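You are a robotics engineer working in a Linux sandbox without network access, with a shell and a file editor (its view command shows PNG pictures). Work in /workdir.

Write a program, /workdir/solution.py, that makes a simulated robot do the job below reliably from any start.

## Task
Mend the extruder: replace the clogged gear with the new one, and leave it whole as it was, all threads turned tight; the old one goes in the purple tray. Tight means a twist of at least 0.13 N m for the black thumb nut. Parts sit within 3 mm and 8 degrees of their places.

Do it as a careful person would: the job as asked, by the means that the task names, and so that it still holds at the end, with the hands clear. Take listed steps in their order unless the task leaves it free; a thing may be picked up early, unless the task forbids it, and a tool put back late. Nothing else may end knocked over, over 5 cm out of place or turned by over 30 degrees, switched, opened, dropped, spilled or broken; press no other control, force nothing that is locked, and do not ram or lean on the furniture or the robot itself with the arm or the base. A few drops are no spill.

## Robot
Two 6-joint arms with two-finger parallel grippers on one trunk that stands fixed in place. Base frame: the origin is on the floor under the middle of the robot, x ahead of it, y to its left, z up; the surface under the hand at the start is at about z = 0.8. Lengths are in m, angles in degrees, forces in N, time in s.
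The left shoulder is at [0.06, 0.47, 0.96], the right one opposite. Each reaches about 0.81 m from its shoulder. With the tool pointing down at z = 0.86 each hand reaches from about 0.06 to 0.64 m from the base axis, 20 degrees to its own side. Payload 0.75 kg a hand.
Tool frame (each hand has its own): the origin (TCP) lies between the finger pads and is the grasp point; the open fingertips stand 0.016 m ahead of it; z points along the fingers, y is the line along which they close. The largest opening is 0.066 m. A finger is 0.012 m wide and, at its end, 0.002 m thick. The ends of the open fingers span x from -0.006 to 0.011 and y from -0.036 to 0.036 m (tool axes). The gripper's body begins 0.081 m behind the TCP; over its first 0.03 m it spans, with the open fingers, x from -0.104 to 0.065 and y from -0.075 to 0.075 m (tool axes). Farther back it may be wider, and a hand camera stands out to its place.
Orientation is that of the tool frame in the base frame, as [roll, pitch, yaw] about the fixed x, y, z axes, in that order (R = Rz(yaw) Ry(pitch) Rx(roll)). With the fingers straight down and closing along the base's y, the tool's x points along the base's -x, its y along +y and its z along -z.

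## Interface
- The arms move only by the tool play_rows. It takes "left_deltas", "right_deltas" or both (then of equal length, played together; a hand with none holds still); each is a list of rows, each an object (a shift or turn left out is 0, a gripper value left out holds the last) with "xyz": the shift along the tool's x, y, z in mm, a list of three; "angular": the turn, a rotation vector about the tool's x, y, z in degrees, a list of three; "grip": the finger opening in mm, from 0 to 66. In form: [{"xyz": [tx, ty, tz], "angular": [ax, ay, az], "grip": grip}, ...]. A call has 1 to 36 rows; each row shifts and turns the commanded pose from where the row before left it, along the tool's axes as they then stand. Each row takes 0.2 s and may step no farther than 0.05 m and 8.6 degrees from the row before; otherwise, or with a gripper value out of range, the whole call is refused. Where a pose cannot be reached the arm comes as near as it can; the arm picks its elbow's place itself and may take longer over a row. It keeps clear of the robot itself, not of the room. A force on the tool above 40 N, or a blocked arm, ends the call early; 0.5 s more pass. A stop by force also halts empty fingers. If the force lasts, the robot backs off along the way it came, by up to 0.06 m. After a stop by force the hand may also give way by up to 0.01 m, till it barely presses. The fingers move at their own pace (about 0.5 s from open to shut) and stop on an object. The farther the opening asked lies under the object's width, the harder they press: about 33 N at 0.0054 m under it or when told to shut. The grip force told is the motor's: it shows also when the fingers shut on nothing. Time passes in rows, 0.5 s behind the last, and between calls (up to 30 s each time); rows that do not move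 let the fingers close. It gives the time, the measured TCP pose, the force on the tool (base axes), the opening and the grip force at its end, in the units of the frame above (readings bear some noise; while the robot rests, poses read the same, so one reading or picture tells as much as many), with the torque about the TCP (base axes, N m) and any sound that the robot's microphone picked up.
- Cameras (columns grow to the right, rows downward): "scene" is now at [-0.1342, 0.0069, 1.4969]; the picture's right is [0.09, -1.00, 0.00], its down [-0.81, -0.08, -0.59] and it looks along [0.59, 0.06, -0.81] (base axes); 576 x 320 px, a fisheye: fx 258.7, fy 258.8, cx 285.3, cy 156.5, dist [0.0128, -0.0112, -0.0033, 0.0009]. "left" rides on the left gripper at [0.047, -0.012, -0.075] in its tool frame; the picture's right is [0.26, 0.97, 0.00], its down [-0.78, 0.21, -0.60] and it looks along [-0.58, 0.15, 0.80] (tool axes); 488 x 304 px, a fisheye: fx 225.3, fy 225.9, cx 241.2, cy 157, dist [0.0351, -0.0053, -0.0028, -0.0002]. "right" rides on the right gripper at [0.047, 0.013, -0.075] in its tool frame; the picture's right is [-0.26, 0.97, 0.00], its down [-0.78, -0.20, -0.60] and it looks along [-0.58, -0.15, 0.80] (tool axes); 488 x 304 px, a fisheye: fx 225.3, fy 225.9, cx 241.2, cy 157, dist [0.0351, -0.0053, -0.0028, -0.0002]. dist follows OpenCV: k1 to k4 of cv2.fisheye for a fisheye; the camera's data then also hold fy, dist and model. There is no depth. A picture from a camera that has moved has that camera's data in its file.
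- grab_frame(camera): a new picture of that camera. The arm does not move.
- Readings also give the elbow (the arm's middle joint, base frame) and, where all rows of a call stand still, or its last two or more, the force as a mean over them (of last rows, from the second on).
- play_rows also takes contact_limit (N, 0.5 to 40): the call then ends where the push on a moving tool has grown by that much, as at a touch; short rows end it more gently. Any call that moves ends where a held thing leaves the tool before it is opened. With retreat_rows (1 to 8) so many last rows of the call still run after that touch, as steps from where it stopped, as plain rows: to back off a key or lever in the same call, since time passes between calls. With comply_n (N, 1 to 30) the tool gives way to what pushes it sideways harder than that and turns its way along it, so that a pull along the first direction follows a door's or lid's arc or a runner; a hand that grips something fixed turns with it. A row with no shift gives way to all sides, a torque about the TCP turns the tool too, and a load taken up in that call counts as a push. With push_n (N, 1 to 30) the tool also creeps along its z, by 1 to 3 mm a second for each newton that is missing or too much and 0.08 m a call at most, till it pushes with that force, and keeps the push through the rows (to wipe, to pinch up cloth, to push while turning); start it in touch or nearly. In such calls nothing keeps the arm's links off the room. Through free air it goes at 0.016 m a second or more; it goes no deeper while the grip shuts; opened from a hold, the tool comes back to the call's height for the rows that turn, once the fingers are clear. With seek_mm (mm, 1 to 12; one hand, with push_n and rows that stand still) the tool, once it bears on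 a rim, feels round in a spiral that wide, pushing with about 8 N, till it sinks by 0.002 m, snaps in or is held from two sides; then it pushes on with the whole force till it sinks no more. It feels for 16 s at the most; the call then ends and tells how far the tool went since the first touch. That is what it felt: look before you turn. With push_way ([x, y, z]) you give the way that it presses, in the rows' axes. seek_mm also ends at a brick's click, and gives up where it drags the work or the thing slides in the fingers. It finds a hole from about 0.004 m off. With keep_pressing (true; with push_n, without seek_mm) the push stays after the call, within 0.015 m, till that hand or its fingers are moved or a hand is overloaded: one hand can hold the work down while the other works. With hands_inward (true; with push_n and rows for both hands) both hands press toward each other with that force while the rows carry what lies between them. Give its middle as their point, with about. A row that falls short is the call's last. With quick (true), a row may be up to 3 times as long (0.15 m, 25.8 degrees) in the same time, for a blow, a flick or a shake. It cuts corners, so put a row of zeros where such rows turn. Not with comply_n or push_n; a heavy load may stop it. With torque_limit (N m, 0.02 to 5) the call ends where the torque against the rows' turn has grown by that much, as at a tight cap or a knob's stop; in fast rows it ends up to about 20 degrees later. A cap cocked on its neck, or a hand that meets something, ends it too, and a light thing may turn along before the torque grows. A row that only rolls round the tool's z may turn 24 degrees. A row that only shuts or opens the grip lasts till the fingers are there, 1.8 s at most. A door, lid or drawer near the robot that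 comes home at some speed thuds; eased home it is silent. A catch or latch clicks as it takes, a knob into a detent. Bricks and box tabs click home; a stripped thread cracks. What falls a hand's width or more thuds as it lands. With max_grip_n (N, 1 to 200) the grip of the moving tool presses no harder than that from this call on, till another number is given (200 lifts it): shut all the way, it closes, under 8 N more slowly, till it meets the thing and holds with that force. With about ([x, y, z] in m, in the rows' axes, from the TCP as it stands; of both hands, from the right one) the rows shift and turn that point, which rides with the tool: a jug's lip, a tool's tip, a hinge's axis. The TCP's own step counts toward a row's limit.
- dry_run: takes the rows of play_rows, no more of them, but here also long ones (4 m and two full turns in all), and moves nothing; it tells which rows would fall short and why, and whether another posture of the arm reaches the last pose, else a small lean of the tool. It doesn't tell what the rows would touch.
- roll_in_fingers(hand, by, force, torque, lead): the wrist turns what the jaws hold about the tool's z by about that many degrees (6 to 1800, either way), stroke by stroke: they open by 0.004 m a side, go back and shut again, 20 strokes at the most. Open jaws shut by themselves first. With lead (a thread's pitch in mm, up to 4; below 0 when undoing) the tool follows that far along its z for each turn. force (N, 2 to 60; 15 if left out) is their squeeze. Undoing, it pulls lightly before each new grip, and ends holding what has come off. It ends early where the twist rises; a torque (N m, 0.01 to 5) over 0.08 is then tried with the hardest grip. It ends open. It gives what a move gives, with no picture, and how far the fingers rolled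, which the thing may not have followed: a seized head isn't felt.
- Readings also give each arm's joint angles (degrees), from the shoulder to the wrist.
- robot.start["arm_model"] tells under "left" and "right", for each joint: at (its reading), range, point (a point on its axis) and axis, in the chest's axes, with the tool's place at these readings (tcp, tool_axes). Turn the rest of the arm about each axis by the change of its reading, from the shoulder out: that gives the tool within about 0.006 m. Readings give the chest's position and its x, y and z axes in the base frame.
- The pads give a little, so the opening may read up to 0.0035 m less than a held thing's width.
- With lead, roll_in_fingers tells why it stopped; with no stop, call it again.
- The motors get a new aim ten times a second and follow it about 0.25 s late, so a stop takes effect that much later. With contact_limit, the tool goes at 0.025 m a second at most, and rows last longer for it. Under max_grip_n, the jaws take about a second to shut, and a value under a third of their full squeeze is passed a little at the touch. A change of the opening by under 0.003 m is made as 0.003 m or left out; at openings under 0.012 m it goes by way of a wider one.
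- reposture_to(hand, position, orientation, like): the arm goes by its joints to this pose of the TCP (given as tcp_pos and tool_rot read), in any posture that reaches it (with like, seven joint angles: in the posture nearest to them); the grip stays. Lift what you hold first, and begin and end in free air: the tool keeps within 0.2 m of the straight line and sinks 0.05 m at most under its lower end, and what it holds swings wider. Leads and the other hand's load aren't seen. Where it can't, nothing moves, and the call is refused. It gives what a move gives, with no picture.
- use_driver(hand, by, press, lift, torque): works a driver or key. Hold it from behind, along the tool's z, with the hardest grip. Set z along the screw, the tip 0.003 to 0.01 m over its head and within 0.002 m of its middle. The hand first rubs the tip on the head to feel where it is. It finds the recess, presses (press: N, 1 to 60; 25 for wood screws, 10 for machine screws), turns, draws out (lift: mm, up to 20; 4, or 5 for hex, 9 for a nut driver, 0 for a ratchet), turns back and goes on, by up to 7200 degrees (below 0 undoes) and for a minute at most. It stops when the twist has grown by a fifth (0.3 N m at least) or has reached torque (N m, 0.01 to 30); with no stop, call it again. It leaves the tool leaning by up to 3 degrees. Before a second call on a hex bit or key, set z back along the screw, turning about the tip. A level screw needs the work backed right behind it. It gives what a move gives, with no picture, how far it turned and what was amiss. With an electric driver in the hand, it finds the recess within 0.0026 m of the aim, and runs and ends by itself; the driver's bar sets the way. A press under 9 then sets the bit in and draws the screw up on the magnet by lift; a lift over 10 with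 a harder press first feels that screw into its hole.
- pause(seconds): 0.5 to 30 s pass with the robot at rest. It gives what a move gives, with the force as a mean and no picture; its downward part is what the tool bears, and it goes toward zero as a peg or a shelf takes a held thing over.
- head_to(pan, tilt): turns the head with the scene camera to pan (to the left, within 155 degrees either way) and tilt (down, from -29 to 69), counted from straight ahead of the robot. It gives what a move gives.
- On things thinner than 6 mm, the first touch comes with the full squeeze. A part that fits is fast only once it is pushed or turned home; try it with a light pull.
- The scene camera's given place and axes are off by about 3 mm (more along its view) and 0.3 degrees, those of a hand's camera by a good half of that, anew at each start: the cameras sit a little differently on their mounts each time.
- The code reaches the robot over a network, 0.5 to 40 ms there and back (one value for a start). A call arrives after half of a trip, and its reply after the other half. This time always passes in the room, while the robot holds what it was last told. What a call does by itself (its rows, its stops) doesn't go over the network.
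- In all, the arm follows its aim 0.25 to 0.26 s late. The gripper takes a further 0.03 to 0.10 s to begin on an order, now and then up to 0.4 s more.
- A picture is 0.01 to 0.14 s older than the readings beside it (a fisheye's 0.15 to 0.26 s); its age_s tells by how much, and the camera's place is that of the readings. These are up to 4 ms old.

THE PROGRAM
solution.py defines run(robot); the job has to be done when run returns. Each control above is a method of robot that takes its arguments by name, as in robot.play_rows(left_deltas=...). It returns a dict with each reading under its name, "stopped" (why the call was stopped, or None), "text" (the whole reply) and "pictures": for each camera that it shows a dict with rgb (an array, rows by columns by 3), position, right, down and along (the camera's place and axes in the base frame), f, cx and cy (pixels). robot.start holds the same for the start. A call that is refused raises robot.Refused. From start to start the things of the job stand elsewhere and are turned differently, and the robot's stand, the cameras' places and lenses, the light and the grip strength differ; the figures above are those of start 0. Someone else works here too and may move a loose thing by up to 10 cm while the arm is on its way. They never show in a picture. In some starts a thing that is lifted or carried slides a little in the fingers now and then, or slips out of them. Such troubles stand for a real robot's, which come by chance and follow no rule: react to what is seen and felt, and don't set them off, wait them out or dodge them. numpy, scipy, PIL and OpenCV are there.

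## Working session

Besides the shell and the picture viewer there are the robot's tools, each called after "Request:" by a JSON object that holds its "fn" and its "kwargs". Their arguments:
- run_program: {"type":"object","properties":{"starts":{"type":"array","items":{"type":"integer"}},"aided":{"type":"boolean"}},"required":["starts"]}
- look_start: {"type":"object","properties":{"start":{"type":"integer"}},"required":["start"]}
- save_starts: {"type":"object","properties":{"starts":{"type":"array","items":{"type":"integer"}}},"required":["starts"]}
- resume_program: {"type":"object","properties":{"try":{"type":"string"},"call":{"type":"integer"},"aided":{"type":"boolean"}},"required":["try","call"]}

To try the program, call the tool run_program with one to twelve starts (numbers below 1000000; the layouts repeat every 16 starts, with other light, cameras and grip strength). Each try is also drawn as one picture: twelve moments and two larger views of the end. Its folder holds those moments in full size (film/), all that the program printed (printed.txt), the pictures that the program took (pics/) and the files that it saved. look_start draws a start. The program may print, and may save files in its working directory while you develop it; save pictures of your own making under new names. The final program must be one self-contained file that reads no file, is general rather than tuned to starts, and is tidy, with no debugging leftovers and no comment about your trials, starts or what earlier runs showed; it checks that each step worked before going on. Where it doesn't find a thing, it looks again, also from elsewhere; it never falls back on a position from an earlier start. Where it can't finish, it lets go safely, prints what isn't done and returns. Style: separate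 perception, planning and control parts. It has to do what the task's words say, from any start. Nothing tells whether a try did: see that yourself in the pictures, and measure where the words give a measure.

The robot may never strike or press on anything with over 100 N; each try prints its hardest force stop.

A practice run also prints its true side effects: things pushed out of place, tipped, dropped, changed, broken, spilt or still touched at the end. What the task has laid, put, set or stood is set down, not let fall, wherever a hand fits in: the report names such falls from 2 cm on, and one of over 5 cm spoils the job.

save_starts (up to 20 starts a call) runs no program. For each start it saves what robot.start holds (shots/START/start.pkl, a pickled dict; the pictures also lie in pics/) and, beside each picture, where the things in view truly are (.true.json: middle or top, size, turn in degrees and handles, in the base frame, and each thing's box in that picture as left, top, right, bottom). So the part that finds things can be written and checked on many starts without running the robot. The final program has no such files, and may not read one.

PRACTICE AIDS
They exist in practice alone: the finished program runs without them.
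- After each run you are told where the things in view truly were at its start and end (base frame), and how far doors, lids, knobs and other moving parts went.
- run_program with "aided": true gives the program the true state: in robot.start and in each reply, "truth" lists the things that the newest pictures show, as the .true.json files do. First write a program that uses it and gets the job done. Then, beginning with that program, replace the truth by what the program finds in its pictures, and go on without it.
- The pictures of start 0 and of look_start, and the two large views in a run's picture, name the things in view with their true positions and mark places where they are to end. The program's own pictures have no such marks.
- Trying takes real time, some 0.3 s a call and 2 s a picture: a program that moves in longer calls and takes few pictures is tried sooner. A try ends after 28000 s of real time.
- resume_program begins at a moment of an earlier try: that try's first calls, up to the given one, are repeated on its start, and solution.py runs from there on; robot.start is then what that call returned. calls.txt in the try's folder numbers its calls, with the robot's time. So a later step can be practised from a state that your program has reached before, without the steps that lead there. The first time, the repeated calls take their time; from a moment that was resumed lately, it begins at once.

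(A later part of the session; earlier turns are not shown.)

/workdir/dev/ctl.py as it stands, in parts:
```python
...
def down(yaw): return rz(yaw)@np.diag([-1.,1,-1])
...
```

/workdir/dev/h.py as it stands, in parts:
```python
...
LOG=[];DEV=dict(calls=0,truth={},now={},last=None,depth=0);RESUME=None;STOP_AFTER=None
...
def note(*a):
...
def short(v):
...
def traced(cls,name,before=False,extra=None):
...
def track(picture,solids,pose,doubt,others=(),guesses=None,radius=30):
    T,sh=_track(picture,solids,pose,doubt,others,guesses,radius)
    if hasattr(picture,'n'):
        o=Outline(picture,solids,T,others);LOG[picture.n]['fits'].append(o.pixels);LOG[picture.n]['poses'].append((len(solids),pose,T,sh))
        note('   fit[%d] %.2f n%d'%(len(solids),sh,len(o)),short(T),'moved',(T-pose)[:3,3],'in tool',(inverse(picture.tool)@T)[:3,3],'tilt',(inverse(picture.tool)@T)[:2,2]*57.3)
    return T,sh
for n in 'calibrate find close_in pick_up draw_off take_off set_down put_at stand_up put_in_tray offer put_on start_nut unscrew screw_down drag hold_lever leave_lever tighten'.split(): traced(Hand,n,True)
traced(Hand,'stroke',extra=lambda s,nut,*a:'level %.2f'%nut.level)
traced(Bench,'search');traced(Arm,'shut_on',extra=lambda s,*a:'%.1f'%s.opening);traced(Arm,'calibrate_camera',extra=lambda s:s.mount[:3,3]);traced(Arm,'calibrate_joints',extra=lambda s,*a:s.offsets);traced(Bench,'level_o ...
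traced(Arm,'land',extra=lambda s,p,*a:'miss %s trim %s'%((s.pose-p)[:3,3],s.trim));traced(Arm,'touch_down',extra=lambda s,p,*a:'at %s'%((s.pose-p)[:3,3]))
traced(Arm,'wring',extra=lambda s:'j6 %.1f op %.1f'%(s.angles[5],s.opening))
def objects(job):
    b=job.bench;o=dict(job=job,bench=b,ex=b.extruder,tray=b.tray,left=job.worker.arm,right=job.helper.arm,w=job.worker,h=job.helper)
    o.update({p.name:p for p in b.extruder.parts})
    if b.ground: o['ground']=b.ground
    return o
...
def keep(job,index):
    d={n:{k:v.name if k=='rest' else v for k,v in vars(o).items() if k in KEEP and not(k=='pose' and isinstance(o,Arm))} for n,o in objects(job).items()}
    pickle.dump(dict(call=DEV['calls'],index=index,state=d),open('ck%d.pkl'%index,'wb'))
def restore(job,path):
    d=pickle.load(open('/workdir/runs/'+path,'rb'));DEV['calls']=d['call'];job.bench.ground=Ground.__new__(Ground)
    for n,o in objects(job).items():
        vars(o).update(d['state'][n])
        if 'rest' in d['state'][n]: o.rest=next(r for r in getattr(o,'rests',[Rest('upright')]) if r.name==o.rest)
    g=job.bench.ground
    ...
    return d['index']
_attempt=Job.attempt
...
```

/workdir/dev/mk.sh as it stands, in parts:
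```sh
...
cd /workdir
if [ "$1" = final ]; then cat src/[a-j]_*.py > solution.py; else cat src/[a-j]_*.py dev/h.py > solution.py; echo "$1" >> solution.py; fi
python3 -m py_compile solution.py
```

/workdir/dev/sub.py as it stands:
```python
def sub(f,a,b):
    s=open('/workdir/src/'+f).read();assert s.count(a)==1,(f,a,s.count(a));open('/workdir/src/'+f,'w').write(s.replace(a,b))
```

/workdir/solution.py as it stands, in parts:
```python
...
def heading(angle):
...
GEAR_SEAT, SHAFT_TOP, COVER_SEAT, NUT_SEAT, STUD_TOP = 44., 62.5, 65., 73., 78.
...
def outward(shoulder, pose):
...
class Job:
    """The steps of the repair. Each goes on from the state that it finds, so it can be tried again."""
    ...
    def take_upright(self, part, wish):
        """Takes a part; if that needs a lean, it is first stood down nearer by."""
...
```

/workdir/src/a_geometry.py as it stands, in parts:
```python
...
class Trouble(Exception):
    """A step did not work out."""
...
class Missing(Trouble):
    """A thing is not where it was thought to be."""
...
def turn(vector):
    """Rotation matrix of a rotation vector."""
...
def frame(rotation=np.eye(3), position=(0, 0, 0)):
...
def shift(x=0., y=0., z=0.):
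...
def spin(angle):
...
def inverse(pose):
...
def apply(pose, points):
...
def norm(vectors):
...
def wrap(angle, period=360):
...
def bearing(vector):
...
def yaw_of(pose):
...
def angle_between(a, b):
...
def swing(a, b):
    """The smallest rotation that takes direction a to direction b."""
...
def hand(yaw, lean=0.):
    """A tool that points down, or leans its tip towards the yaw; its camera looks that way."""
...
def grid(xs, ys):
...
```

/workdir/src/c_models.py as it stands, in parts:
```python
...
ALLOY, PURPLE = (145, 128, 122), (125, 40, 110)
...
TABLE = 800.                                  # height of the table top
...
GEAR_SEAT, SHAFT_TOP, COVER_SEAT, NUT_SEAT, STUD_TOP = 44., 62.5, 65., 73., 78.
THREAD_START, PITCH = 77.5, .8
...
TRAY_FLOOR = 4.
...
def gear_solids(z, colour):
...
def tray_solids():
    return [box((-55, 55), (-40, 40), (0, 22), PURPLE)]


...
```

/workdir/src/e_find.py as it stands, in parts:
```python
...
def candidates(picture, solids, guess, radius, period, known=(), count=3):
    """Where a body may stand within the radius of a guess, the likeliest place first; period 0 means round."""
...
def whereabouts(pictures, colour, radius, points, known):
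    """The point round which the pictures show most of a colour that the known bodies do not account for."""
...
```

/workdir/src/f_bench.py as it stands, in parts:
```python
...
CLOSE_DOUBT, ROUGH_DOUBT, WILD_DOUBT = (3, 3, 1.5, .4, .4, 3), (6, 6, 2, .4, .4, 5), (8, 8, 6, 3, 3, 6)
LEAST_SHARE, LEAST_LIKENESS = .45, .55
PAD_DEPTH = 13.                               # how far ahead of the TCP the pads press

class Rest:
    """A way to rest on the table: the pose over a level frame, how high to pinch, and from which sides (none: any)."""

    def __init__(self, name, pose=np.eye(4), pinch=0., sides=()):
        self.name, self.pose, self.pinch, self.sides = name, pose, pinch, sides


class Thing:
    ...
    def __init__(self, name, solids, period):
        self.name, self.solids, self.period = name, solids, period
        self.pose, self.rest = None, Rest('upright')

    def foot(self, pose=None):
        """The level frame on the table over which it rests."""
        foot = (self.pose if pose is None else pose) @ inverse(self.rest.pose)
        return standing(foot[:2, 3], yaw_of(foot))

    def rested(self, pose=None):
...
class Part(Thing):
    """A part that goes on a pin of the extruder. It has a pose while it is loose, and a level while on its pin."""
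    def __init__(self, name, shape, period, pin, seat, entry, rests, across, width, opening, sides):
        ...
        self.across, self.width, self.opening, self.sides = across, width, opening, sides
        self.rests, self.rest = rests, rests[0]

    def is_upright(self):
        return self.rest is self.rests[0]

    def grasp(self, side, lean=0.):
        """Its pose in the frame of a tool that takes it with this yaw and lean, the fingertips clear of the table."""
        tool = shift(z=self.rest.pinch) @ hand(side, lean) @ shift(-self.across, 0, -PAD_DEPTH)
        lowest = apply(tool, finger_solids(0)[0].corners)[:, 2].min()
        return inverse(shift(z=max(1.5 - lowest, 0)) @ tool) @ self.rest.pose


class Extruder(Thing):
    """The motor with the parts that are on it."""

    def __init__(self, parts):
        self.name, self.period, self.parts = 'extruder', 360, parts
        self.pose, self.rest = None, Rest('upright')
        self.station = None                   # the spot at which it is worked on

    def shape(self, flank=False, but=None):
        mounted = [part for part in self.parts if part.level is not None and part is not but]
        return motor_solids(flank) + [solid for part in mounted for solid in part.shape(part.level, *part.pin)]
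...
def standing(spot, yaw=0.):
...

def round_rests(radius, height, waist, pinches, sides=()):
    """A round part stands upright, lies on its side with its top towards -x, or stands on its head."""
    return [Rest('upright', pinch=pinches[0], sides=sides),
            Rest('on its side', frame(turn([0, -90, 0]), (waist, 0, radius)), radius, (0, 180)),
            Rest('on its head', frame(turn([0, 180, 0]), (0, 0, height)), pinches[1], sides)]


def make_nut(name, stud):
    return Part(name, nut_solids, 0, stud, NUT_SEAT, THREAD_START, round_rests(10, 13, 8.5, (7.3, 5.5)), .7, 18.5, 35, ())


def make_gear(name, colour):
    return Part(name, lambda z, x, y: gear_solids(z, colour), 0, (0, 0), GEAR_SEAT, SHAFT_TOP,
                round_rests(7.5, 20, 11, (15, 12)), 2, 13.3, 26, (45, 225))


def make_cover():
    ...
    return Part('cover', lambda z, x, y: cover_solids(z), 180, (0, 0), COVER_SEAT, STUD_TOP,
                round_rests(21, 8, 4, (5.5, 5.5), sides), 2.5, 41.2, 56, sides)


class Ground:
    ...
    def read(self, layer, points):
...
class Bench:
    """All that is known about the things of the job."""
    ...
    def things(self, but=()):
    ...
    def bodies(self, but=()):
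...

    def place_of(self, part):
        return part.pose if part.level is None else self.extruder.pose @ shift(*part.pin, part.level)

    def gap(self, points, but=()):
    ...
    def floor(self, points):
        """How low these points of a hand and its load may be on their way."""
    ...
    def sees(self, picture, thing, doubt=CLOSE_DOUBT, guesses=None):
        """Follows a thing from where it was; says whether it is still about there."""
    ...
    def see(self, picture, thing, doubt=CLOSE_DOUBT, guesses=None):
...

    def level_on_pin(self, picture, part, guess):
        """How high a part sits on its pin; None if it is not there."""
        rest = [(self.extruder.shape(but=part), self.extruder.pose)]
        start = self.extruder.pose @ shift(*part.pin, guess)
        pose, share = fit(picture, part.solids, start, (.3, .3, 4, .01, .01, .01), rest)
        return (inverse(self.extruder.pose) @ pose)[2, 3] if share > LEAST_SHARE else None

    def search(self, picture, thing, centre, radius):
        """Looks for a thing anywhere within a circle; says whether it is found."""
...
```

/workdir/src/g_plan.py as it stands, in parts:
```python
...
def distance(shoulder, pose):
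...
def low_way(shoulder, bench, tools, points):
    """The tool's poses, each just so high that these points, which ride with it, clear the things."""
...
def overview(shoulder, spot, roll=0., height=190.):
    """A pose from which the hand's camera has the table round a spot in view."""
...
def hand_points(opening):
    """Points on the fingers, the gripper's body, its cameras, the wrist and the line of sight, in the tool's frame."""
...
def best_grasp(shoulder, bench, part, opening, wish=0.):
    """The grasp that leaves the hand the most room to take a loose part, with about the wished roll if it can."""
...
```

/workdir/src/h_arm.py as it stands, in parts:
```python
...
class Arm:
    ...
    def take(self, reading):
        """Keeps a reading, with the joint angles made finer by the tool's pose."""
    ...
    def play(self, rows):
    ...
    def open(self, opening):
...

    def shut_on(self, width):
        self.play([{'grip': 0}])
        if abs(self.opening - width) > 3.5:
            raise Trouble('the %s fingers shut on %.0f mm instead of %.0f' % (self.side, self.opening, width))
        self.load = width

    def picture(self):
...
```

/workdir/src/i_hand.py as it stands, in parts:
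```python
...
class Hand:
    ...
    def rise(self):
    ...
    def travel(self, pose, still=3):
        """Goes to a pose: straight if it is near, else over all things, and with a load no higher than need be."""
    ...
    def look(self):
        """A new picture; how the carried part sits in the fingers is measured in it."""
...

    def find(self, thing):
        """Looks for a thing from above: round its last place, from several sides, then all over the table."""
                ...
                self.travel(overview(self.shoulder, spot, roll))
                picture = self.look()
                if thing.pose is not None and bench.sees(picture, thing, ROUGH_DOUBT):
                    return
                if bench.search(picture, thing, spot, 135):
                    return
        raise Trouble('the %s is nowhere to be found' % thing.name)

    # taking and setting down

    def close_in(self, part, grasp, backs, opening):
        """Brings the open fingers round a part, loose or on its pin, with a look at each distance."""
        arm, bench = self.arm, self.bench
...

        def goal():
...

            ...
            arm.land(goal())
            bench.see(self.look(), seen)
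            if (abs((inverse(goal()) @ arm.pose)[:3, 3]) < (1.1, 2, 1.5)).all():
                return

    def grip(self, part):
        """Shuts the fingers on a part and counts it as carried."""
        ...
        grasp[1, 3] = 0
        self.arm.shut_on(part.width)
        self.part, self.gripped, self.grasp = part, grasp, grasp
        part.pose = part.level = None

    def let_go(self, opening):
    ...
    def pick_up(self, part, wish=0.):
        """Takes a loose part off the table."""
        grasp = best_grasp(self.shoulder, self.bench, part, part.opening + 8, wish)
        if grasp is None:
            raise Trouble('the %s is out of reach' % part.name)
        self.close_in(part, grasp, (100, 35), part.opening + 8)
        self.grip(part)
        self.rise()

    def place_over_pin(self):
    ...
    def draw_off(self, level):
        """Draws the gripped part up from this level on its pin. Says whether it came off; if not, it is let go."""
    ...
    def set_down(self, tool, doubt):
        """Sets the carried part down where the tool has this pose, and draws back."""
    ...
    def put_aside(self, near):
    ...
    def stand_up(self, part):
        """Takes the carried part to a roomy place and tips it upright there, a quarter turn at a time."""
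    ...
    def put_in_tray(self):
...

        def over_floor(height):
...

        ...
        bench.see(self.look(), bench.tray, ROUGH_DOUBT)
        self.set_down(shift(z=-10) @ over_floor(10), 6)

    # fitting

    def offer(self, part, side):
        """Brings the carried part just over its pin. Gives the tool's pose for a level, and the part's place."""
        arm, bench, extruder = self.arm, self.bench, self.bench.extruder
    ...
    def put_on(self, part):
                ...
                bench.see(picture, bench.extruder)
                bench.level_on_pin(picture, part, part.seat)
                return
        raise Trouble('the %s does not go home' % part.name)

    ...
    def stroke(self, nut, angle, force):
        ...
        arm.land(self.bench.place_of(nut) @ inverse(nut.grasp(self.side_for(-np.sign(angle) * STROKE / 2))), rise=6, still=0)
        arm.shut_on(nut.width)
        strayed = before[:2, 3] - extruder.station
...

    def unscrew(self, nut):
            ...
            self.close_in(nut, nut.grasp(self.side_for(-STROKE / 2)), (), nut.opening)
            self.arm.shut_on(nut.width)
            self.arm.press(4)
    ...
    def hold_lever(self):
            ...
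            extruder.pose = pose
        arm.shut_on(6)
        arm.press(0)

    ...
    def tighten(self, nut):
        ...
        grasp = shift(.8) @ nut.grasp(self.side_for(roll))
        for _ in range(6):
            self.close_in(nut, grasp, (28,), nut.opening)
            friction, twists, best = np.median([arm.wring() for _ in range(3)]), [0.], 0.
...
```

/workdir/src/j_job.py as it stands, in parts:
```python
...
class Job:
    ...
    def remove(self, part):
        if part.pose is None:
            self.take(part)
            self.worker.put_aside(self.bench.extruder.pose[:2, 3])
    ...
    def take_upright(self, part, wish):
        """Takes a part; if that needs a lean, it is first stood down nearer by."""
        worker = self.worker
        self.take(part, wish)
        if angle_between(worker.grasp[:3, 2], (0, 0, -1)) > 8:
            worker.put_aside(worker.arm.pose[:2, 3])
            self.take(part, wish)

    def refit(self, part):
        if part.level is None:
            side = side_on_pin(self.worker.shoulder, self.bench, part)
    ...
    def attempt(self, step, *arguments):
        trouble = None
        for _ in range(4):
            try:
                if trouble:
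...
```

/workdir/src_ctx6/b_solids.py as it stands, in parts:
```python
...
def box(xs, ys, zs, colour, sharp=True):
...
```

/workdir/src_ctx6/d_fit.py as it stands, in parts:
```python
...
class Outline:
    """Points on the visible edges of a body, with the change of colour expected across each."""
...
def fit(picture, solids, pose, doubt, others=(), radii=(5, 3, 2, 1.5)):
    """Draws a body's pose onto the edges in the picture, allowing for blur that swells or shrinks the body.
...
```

```bash
cd /workdir; python3 - <<'E'
exec(open('dev/sub.py').read())
sub('c_models.py','''    return [box((-55, 55), (-40, 40), (0, 22), PURPLE)]''','''    spans = [((-55, -52), (-40, 40)), ((52, 55), (-40, 40)), ((-52, 52), (-40, -37)), ((-52, 52), (37, 40))]
    return [box(xs, ys, (0, 22), PURPLE) for xs, ys in spans] + [box((-52, 52), (-37, 37), (0, TRAY_FLOOR), PURPLE, False)]''')
sub('f_bench.py','''    def __init__(self, name, pose=np.eye(4), pinch=0., sides=()):
        self.name, self.pose, self.pinch, self.sides = name, pose, pinch, sides
''','''    def __init__(self, pose=np.eye(4), pinch=0., sides=(), plain=None):
        self.pose, self.pinch, self.sides = pose, pinch, sides
        self.plain = plain or self            # for a part that lies on something else: the likest rest on the table
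''')
sub('f_bench.py','''        self.pose, self.rest = None, Rest('upright')

    def foot(self, pose=None):
        """The level frame on the table over which it rests."""
        foot = (self.pose if pose is None else pose) @ inverse(self.rest.pose)
        return standing(foot[:2, 3], yaw_of(foot))
''','''        self.pose, self.rest, self.level = None, Rest(), None

    def foot(self, pose=None):
        """The level frame on the table over which it rests."""
        foot = (self.pose if pose is None else pose) @ inverse(self.rest.pose)
        return standing(apply(foot, (0, 0, self.rest.pinch)), yaw_of(foot))
''')
sub('f_bench.py','''        self.rests, self.rest = rests, rests[0]

    def is_upright(self):
        return self.rest is self.rests[0]
''','''        self.rests, self.rest = rests, rests[0]
        corners = np.vstack([solid.corners for solid in self.solids])
        self.middle = (corners.min(0) + corners.max(0)) / 2
        self.radius = norm(corners - self.middle).max()

    def is_upright(self):
        return self.rest is self.rests[0]

    def is_askew(self):
        return self.rest is not self.rest.plain

    def settle(self, pose, rest):
        """Takes a pose that is like this rest, though the part may be raised or propped up."""
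        if rest is self.rests[1]:
            pose = frame(swing(heading3(pose), pose[:3, 2]) @ (spin(bearing(-pose[:, 2])) @ rest.pose)[:3, :3], pose[:3, 3])
        self.pose, self.rest, self.level = pose, rest, None
        flat = self.rested()
        lift = apply(pose, self.middle)[2] - apply(flat, self.middle)[2]
        if lift > 5.5 or angle_between(pose[:3, 2], flat[:3, 2]) > 15:
            foot = standing(apply(pose, self.middle), yaw_of(self.foot()))
            self.rest = Rest(inverse(foot) @ pose, rest.pinch + lift, rest.sides, rest)
'''.replace('''        if rest is self.rests[1]:
            pose = frame(swing(heading3(pose), pose[:3, 2]) @ (spin(bearing(-pose[:, 2])) @ rest.pose)[:3, :3], pose[:3, 3])
''',''))
sub('f_bench.py','''        self.pose, self.rest = None, Rest('upright')
        self.station''','''        self.pose, self.rest, self.level = None, Rest(), None
        self.station''')
sub('f_bench.py','''def round_rests(radius, height, waist, pinches, sides=()):
    """A round part stands upright, lies on its side with its top towards -x, or stands on its head."""
    return [Rest('upright', pinch=pinches[0], sides=sides),
            Rest('on its side', frame(turn([0, -90, 0]), (waist, 0, radius)), radius, (0, 180)),
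            Rest('on its head', frame(turn([0, 180, 0]), (0, 0, height)), pinches[1], sides)]


def make_nut(name, stud):
    return Part(name, nut_solids, 0, stud, NUT_SEAT, THREAD_START, round_rests(10, 13, 8.5, (7.3, 5.5)), .7, 18.5, 35, ())


def make_gear(name, colour):
    return Part(name, lambda z, x, y: gear_solids(z, colour), 0, (0, 0), GEAR_SEAT, SHAFT_TOP,
                round_rests(7.5, 20, 11, (15, 12)), 2, 13.3, 26, (45, 225))
''','''def lying(radius, waist):
    """The rest on the side, with the top towards -x."""
    return Rest(frame(turn([0, -90, 0]), (waist, 0, radius)), radius, (0, 180))


def make_nut(name, stud):
    on_its_head = Rest(frame(turn([0, 180, 0]), (0, 0, 13)), 5.5)
    return Part(name, nut_solids, 0, stud, NUT_SEAT, THREAD_START,
                [Rest(pinch=7.3), lying(10, 8.5), on_its_head], .7, 18.5, 35, ())


def make_gear(name, colour):
    return Part(name, lambda z, x, y: gear_solids(z, colour), 0, (0, 0), GEAR_SEAT, SHAFT_TOP,
                [Rest(pinch=15), lying(7.5, 11)], 2, 13.3, 26, (45, 225))
''')
sub('f_bench.py','round_rests(21, 8, 4, (5.5, 5.5), sides)','[Rest(pinch=5.5, sides=sides), lying(21, 4)]')
sub('f_bench.py','''    def place_of(self, part):
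        return part.pose if part.level is None else self.extruder.pose @ shift(*part.pin, part.level)
''','''    def place_of(self, thing):
        return thing.pose if thing.level is None else self.extruder.pose @ shift(*thing.pin, thing.level)

    def is_aside(self, part):
        return part.pose is not None and not part.is_askew() and norm((part.pose - self.extruder.pose)[:2, 3]) > 75

    def is_in_tray(self, part):
        return part.pose is not None and (abs(apply(inverse(self.tray.pose) @ part.pose, part.middle)) < (50, 35, 22)).all()
''')
s=open('src/f_bench.py').read()
i=s.index('    def search(self, picture')
s=s[:i]+'''    def places_for(self, picture, thing, spot):
        """Where the picture may show a thing that is round about a spot, the likeliest place first."""
        for other in self.things(but=[thing]):
            if norm(other.pose[:2, 3] - spot) < SIGHT + 30:
                self.sees(picture, other, ROUGH_DOUBT)
        found = candidates(picture, thing.solids, standing(spot), SIGHT, thing.period, self.bodies(but=[thing]))
        return [pose for pose, likeness in found if likeness > .8 * LEAST_LIKENESS and norm(pose[:2, 3] - spot) < SIGHT + 20]

    def sees_at(self, picture, thing, poses):
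        """Says whether a thing shows at one of these places."""
        before = thing.pose
        for thing.pose in poses:
            if self.sees(picture, thing, ROUGH_DOUBT):
                return True
        thing.pose = before
        return False

    def examine(self, pictures, part, spot):
        """Finds a part near a spot, however and on whatever it rests; says whether it is there."""
        known = [(self.extruder.shape(flank=True, but=part), self.extruder.pose), *self.bodies(but=[part, self.extruder])]
        steps = np.arange(-60, 61, 2.5)
        points = np.stack(np.meshgrid(spot[0] + steps, spot[1] + steps, TABLE + np.arange(4, 96, 2.5)), -1).reshape(-1, 3)
        middle = whereabouts(pictures, part.solids[0].colour, part.radius, points[points[:, 2] < self.floor(points)], known)
        turns = [(rest, yaw) for rest in part.rests[:2] for yaw in (range(0, 360, 15) if rest.sides else (0,))]
        guesses = [frame((spin(yaw) @ rest.pose)[:3, :3], middle) @ shift(*-part.middle) for rest, yaw in turns]
        index, pose, share = attitude(pictures, part.solids, guesses, known)
        if share < SURE_SHARE:
            return False
        place = inverse(self.extruder.pose @ shift(*part.pin)) @ pose
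        askew = max(angle_between(place[:3, 2], (0, 0, 1)), abs(wrap(yaw_of(place), 180)) * bool(part.period))
        if norm(place[:2, 3]) > 3 or askew > 10 or place[2, 3] > part.entry + 2.5:
            part.settle(pose, turns[index][0])
        elif part.level is None:
            level = part.entry if part in self.nuts else part.seat if place[2, 3] < part.seat + 3 else place[2, 3]
            part.pose, part.rest, part.level = None, part.rests[0], level
        return True

    def tell_ends(self, picture, nut):
        """Tells from a close view whether a standing nut is upright or on its head."""
        foot, others = nut.foot(), self.bodies(but=[nut])
        fits = [(rest, *fit(picture, nut.solids, foot @ rest.pose, (3, 3, 1.5, .1, .1, .1), others)) for rest in nut.rests[::2]]
        nut.rest, nut.pose, _ = max(fits, key=lambda found: found[2])


'''
s=s.replace('LEAST_SHARE, LEAST_LIKENESS = .45, .55\n','LEAST_SHARE, SURE_SHARE, LEAST_LIKENESS = .45, .55, .55\nSIGHT = 135.                                  # so far round a spot one view from above reaches\n')
open('src/f_bench.py','w').write(s)
sub('h_arm.py','''    def shut_on(self, width):
        self.play([{'grip': 0}])
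        if abs(self.opening - width) > 3.5:
            raise Trouble('the %s fingers shut on %.0f mm instead of %.0f' % (self.side, self.opening, width))
        self.load = width
''','''    def shuts_on(self, width):
        """Shuts the fingers; says whether they hold something of this width."""
        self.play([{'grip': 0}])
        self.load = width if abs(self.opening - width) < 3.5 else 0.
        return self.load > 0
''')
s=open('src/i_hand.py').read()
i=s.index('    def find(self, thing):');j=s.index('    # taking and setting down')
s=s[:i]+'''    def examine(self, part, spot):
        """Looks closely from three sides for a part near a spot; says whether it is there."""
        bench, pictures = self.bench, []
        self.arm.open(66)
        for roll in (-115, 0, 115):
            tool = standing(spot) @ hand(bearing(spot - self.shoulder[:2]) + roll) @ shift(10)
            self.travel(low_way(self.shoulder, bench, [tool], hand_points(66) + (0, 0, 15))[0])
            pictures.append(self.look())
            if norm(spot - bench.extruder.pose[:2, 3]) < 100:
                bench.sees(pictures[-1], bench.extruder, ROUGH_DOUBT)
        return bench.examine(pictures, part, spot)

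    def find(self, thing):
        """Looks for a thing round its last place, from several sides, and then all over the table."""
        bench, last = self.bench, self.bench.place_of(thing)
        if isinstance(thing, Part) and last is not None and self.examine(thing, last[:2, 3]):
            return
        middle = (bench.extruder.pose if last is None else last)[:2, 3]
        sweep = sorted(grid((260, 440), (-300, -150, 0, 150, 300, 450)).reshape(-1, 2), key=lambda spot: norm(spot - middle))
        for spot, roll in [(middle, roll) for roll in (0, 110, -110)] + [(spot, 0) for spot in sweep]:
            if norm(spot - self.shoulder[:2]) > 860:
                continue
            self.travel(overview(self.shoulder, spot, roll))
            picture = self.look()
            places = bench.places_for(picture, thing, spot)
            if isinstance(thing, Part):
                if any(self.examine(thing, place[:2, 3]) for place in places):
                    return
            elif bench.sees_at(picture, thing, [last, *places]):
                return
        raise Trouble('the %s is nowhere to be found' % thing.name)

'''+s[j:]
s=s.replace('self.arm.shut_on(nut.width)','self.pinch(nut)').replace('arm.shut_on(nut.width)','self.pinch(nut)')
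open('src/i_hand.py','w').write(s)
sub('i_hand.py','''        """Brings the open fingers round a part, loose or on its pin, with a look at each distance."""''','''        """Brings the open fingers round a part, loose or on its pin, with a look at each distance. Gives the last picture."""''')
sub('i_hand.py','''            bench.see(self.look(), seen)
            if (abs((inverse(goal()) @ arm.pose)[:3, 3]) < (1.1, 2, 1.5)).all():
                return

''','''            picture = self.look()
            bench.see(picture, seen)
            if (abs((inverse(goal()) @ arm.pose)[:3, 3]) < (1.1, 2, 1.5)).all():
                break
        return picture

    def pinch(self, part):
        if not self.arm.shuts_on(part.width):
            raise Missing(part)

''')
sub('i_hand.py','''        self.arm.shut_on(part.width)
        self.part, self.gripped, self.grasp = part, grasp, grasp
        part.pose = part.level = None
''','''        self.pinch(part)
        self.part, self.gripped, self.grasp = part, grasp, grasp
        part.pose, part.level, part.rest = None, None, part.rest.plain
''')
sub('i_hand.py','''        """Takes a loose part off the table."""
        grasp = best_grasp(self.shoulder, self.bench, part, part.opening + 8, wish)
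        if grasp is None:
            raise Trouble('the %s is out of reach' % part.name)
        self.close_in(part, grasp, (100, 35), part.opening + 8)
        self.grip(part)
        self.rise()
''','''        """Takes a loose part; one that is askew is first set on the table."""
        grasp, askew = best_grasp(self.shoulder, self.bench, part, part.opening + 8, wish), part.is_askew()
        if grasp is None:
            raise Trouble('the %s is out of reach' % part.name)
        picture = self.close_in(part, grasp, (100, 35), part.opening + 8)
        if part in self.bench.nuts and part.rest in part.rests[::2]:
            self.bench.tell_ends(picture, part)
        self.grip(part)
        self.rise()
        if askew:
            self.put_aside(self.arm.pose[:2, 3])
            self.pick_up(part, wish)
''')
sub('i_hand.py','''        self.grip(part)
        if not self.draw_off(part.seat):''','''        level = part.level
        self.grip(part)
        if not self.draw_off(level):''')
sub('i_hand.py','''        self.set_down(shift(z=-10) @ over_floor(10), 6)
''','''        self.set_down(shift(z=-10) @ over_floor(10), 6)
        if not bench.sees(self.look(), part, ROUGH_DOUBT):
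            self.find(part)
        if not bench.is_in_tray(part):
            raise Trouble('the %s is not in the tray' % part.name)
''')
sub('i_hand.py','''        arm.shut_on(6)
''','''        if not arm.shuts_on(6):
            raise Trouble('the fingers missed the lever')
''')
sub('j_job.py','''        if part.pose is None:
            self.take(part)''','''        if not self.bench.is_aside(part):
            self.take(part)''')
sub('j_job.py','''        """Takes a part; if that needs a lean, it is first stood down nearer by."""
        worker = self.worker
        self.take(part, wish)
        if angle_between(worker.grasp[:3, 2], (0, 0, -1)) > 8:
            worker.put_aside(worker.arm.pose[:2, 3])
            self.take(part, wish)

    def refit(self, part):
        if part.level is None:''','''        """Takes a part; if it is not upright, or so far off that the hand must lean, it is first stood down nearer by."""
        worker = self.worker
        for _ in range(4):
            self.take(part, wish)
            if not part.is_upright():
                worker.stand_up(part)
            elif angle_between(worker.grasp[:3, 2], (0, 0, -1)) > 8:
                worker.put_aside(worker.arm.pose[:2, 3])
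            else:
                return
        raise Trouble('the %s does not stand upright' % part.name)

    def refit(self, part):
        if part.level != part.seat:''')
sub('j_job.py','for _ in range(4):\n            try:','for _ in range(6):\n            try:')
s=open('dev/h.py').read()
s=s.replace("traced(Bench,'search');traced(Arm,'shut_on'","traced(Bench,'places_for');traced(Bench,'tell_ends',extra=lambda s,p,n:n.rests.index(n.rest));traced(Bench,'examine',extra=lambda s,p,q,*a:'rest %d askew %d level %s %s'%(q.rests.index(q.rest.plain),q.is_askew(),q.level,short(s.place_of(q)) if s.place_of(q) is not None else ''));traced(Arm,'shuts_on'")
s=s.replace("'calibrate find close_in","'calibrate find examine close_in")
s=s.replace("k:v.name if k=='rest' else v","k:(o.rests.index(v.plain) if hasattr(o,'rests') else 0) if k=='rest' else v")
s=s.replace("o.rest=next(r for r in getattr(o,'rests',[Rest('upright')]) if r.name==o.rest)","o.rest=getattr(o,'rests',[Rest()])[0 if o.rest=='upright' else o.rest]")
s=s.replace("    if hasattr(picture,'n'):\n","    if hasattr(picture,'n') and sys._getframe(1).f_code.co_name!='fitted':\n")
s=s.replace("def objects(job):","""_attitude=attitude
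def attitude(pictures,solids,guesses,known):
    i,T,sh=_attitude(pictures,solids,guesses,known);note('   attitude %d %.2f'%(i,sh),short(T),'from',guesses[0][:3,3])
    for p in pictures: LOG[p.n]['fits'].append(Outline(p,solids,T,known).pixels)
    return i,T,sh
_examine=Bench.examine
def _ex(s,pictures,part,spot):
    LOG[pictures[0].n]['exam']=dict(part=part.name,spot=spot,state={t.name:(t.pose,t.level,t.rests.index(t.rest.plain) if hasattr(t,'rests') else 0) for t in (s.extruder,s.tray,*s.extruder.parts)},ground=vars(s.ground) if 'g' not in DEV else None);DEV['g']=1
    return _examine(s,pictures,part,spot)
Bench.examine=_ex
def objects(job):""")
open('dev/h.py','w').write(s)
E
grep -h level_on_pin runs/033*/trace.txt | cut -c1-80 | awk '{print $4,$5,$(NF-1),$NF}' | tr '\n' ';'
```

```text
new gear = 43.42;cover 65.00 = 64.99;new gear gear 44.00;cover 65.00 = 64.99;new gear = 44.29;cover 65.00 = 65.21;new gear = 44.29;cover 65.00 = 64.64;new gear = 44.32;cover 65.00 = 65.11;new gear = 43.36;cover 65.00 = 64.86;new gear = 43.29;cover 65.00 = 65.00;new gear = 43.99;cover 65.00 = 64.97;new gear = 44.92;cover 65.00 = 64.99;new gear = 44.14;cover 65.00 = 64.88;new gear = 44.46;cover 65.00 = 65.13;
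```

```bash
cd /workdir; python3 - <<'E'
exec(open('dev/sub.py').read())
sub('f_bench.py','abs(wrap(yaw_of(place), 180)) * bool(part.period)','abs(wrap(yaw_of(place), 90)) * bool(part.period)')
sub('i_hand.py','''            self.put_aside(self.arm.pose[:2, 3])
            self.pick_up(part, wish)
''','''            self.put_aside(self.arm.pose[:2, 3])
            self.find(part)
            self.pick_up(part, wish)
''')
sub('i_hand.py','''                bench.level_on_pin(picture, part, part.seat)
                return
''','''                if not bench.is_seated(picture, part):
                    part.pose, part.level = bench.place_of(part), None
                    raise Missing(part)
                return
''')
sub('f_bench.py','''    def level_on_pin(self, picture, part, guess):
        """How high a part sits on its pin; None if it is not there."""
        rest = [(self.extruder.shape(but=part), self.extruder.pose)]
        start = self.extruder.pose @ shift(*part.pin, guess)
        pose, share = fit(picture, part.solids, start, (.3, .3, 4, .01, .01, .01), rest)
        return (inverse(self.extruder.pose) @ pose)[2, 3] if share > LEAST_SHARE else None
''','''    def is_seated(self, picture, part):
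        """Whether the picture shows a part on its pin and all the way down."""
        rest = [(self.extruder.shape(but=part), self.extruder.pose)]
        seat = self.extruder.pose @ shift(*part.pin, part.seat)
        pose, share = fit(picture, part.solids, seat, (.3, .3, 4, .01, .01, .01), rest)
        return share > LEAST_SHARE and norm((pose - seat)[:3, 3]) < 2.5
''')
s=open('dev/h.py').read().replace("'level_on_pin'","'is_seated'");open('dev/h.py','w').write(s)
E
cat > dev/e31.py <<'E'
START=int(os.getcwd().split('start')[-1].split('/')[0]) if 'start' in os.getcwd() else 0
rng=np.random.default_rng(START)
def injected(job,part):
    w=job.worker;b=job.bench;arm=w.arm;ex=b.extruder
    kind=rng.choice(['pin','over','over','table'])
    yaw=0 if part.period else outward(w.shoulder,ex.pose)+rng.uniform(-120,120)-yaw_of(ex.pose)-yaw_of(inverse(w.grasp)@hand(0))
    base=ex.rested()@shift(*part.pin)@spin(yaw);way=np.zeros(3)
    if kind=='pin': goal=shift(*rng.normal(0,2,2),rng.uniform(part.entry+4,STUD_TOP+17))@base@inverse(w.grasp)
    else:
        d=heading(outward(w.shoulder,ex.pose)+180+rng.uniform(-100,100));r=rng.uniform(8,55) if kind=='over' else rng.uniform(60,110)
        goal=shift(*r*d,max(s.corners[:,2].max() for s in ex.solids)+10 if kind=='over' else rng.uniform(40,95))@base@inverse(w.grasp);way=np.r_[rng.choice([-1,1] if kind=='over' else [1])*rng.uniform(0,12)*d,0]
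    w.travel(goal)
    step=(arm.aim[:3,:3].T@way);arm.aim=shift(*3*way)@arm.aim;arm.load=0
    arm.play([{'xyz':step.tolist(),'grip':arm.opening+6}]+[{'xyz':step.tolist()}]*2+[{}]*4)
    arm.load=99;note('INJECTED',kind,short(goal@w.grasp))
def xp(job,part,n):
    w=job.worker;b=job.bench
    for k in range(n):
        state=[0];t0=DEV['last']['clock']
        def step():
            if state[0]==0:
                job.take_upright(part,0);state[0]=1;injected(job,part);raise Trouble('x')
            job.take_upright(part,0)
        _attempt(job,step);note('RECOVERED',k,'%.0f s'%(DEV['last']['clock']-t0))
    w.put_aside(b.extruder.pose[:2,3])
_print=print
def print(*a,**k):
    if 'file' in k or not str(a[0]).startswith(('Trouble','[')): _print(*a,**k)
_steps=Job.steps
def steps(s):
    b=s.bench;all=_steps(s);k=START%4
    if k==0: return all[:3]+[('x',lambda:xp(s,b.nuts[0],10))]
    if k==1: return all[:5]+[('x',lambda:xp(s,b.cover,8))]
    if k==2: return all[:6]+[('x',lambda:xp(s,b.new_gear,8))]
    return all[:4]+[('x',lambda:xp(s,b.nuts[1],4)),all[4],('x',lambda:xp(s,b.old_gear,4)),all[5]]
Job.steps=steps
E
sh dev/mk.sh "$(cat dev/e31.py)"; python3 - <<'E'
# quick name check
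import ast,builtins
src=open('/workdir/solution.py').read();t=ast.parse(src)
defined=set(dir(builtins))
for n in ast.walk(t):
    if isinstance(n,(ast.FunctionDef,ast.ClassDef)): defined.add(n.name)
    elif isinstance(n,ast.Name) and isinstance(n.ctx,ast.Store): defined.add(n.id)
    elif isinstance(n,ast.arg): defined.add(n.arg)
    elif isinstance(n,ast.alias): defined.add((n.asname or n.name).split('.')[0])
    elif isinstance(n,ast.ExceptHandler) and n.name: defined.add(n.name)
print({n.id for n in ast.walk(t) if isinstance(n,ast.Name) and n.id not in defined})
attrs={n.attr for n in ast.walk(t) if isinstance(n,ast.Attribute) and isinstance(n.ctx,ast.Store)}|defined
print(sorted({n.attr for n in ast.walk(t) if isinstance(n,ast.Attribute) and n.attr not in attrs and not (isinstance(n.value,ast.Name) and n.value.id in('np','cv2','ndimage'))}))
E
```

```text
set()
['__new__', '_getframe', 'accumulate', 'append', 'argmax', 'argmin', 'as_matrix', 'as_rotvec', 'astype', 'choice', 'co_name', 'copy', 'default_rng', 'dump', 'equations', 'f_code', 'from_euler', 'from_matrix', 'get', 'getcwd', 'grab_frame', 'head_to', 'items', 'join', 'lower', 'mean', 'normal', 'pause', 'play_rows', 'pop', 'replace', 'reshape', 'setdefault', 'split', 'startswith', 'svd', 'tolist', 'uniform', 'update']
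```

```bash
cd /workdir && ls && ls dev | head -100 && wc -l src/* && cat dev/mk.sh && cat dev/e31.py
```

```text
__pycache__
dev
pics
runs
shots
solution.py
src
src_ctx3
src_ctx4
src_ctx6
start0
a.png
am.py
arm.py
around.sh
b.png
c.png
ctl.py
e10.py
e11.py
e12.py
e13.py
e14.py
e15.py
e16.py
e17.py
e18.py
e2.py
e20.py
e21.py
e3.py
e30.py
e31.py
e4.py
e5.py
e6.py
e7.py
e8.py
e9.py
h.py
kin.py
lib.py
m_left.png
m_right.png
m_scene.png
mk.sh
plot.py
res.py
show.py
sub.py
t1.py
t10.py
t11.py
t12.py
t13.py
t14.py
t15.py
t16.py
t17.py
t18.py
t19.py
t2.py
t20.py
t21.py
t22.py
t3.py
t30.py
t31.py
t32.py
t33.py
t4.py
t40.py
t41.py
t42.py
t43.py
t5.py
t6.py
t7.py
t8.py
t9.py
tab.py
tr.sh
truths.pkl
vis.py
w.py
x.py
  122 src/a_geometry.py
   84 src/b_solids.py
   55 src/c_models.py
  179 src/d_fit.py
  120 src/e_find.py
  279 src/f_bench.py
  208 src/g_plan.py
  251 src/h_arm.py
  464 src/i_hand.py
  175 src/j_job.py
 1937 total
#!/bin/sh
# mk.sh ["python line"]: library + harness; mk.sh final: library alone
cd /workdir
if [ "$1" = final ]; then cat src/[a-j]_*.py > solution.py; else cat src/[a-j]_*.py dev/h.py > solution.py; echo "$1" >> solution.py; fi
python3 -m py_compile solution.py
START=int(os.getcwd().split('start')[-1].split('/')[0]) if 'start' in os.getcwd() else 0
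rng=np.random.default_rng(START)
def injected(job,part):
    w=job.worker;b=job.bench;arm=w.arm;ex=b.extruder
    kind=rng.choice(['pin','over','over','table'])
    yaw=0 if part.period else outward(w.shoulder,ex.pose)+rng.uniform(-120,120)-yaw_of(ex.pose)-yaw_of(inverse(w.grasp)@hand(0))
    base=ex.rested()@shift(*part.pin)@spin(yaw);way=np.zeros(3)
    if kind=='pin': goal=shift(*rng.normal(0,2,2),rng.uniform(part.entry+4,STUD_TOP+17))@base@inverse(w.grasp)
    else:
        d=heading(outward(w.shoulder,ex.pose)+180+rng.uniform(-100,100));r=rng.uniform(8,55) if kind=='over' else rng.uniform(60,110)
        goal=shift(*r*d,max(s.corners[:,2].max() for s in ex.solids)+10 if kind=='over' else rng.uniform(40,95))@base@inverse(w.grasp);way=np.r_[rng.choice([-1,1] if kind=='over' else [1])*rng.uniform(0,12)*d,0]
    w.travel(goal)
    step=(arm.aim[:3,:3].T@way);arm.aim=shift(*3*way)@arm.aim;arm.load=0
    arm.play([{'xyz':step.tolist(),'grip':arm.opening+6}]+[{'xyz':step.tolist()}]*2+[{}]*4)
    arm.load=99;note('INJECTED',kind,short(goal@w.grasp))
def xp(job,part,n):
    w=job.worker;b=job.bench
    for k in range(n):
        state=[0];t0=DEV['last']['clock']
        def step():
            if state[0]==0:
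                job.take_upright(part,0);state[0]=1;injected(job,part);raise Trouble('x')
            job.take_upright(part,0)
        _attempt(job,step);note('RECOVERED',k,'%.0f s'%(DEV['last']['clock']-t0))
    w.put_aside(b.extruder.pose[:2,3])
_print=print
def print(*a,**k):
    if 'file' in k or not str(a[0]).startswith(('Trouble','[')): _print(*a,**k)
_steps=Job.steps
def steps(s):
    b=s.bench;all=_steps(s);k=START%4
    if k==0: return all[:3]+[('x',lambda:xp(s,b.nuts[0],10))]
    if k==1: return all[:5]+[('x',lambda:xp(s,b.cover,8))]
    if k==2: return all[:6]+[('x',lambda:xp(s,b.new_gear,8))]
    return all[:4]+[('x',lambda:xp(s,b.nuts[1],4)),all[4],('x',lambda:xp(s,b.old_gear,4)),all[5]]
Job.steps=steps
```

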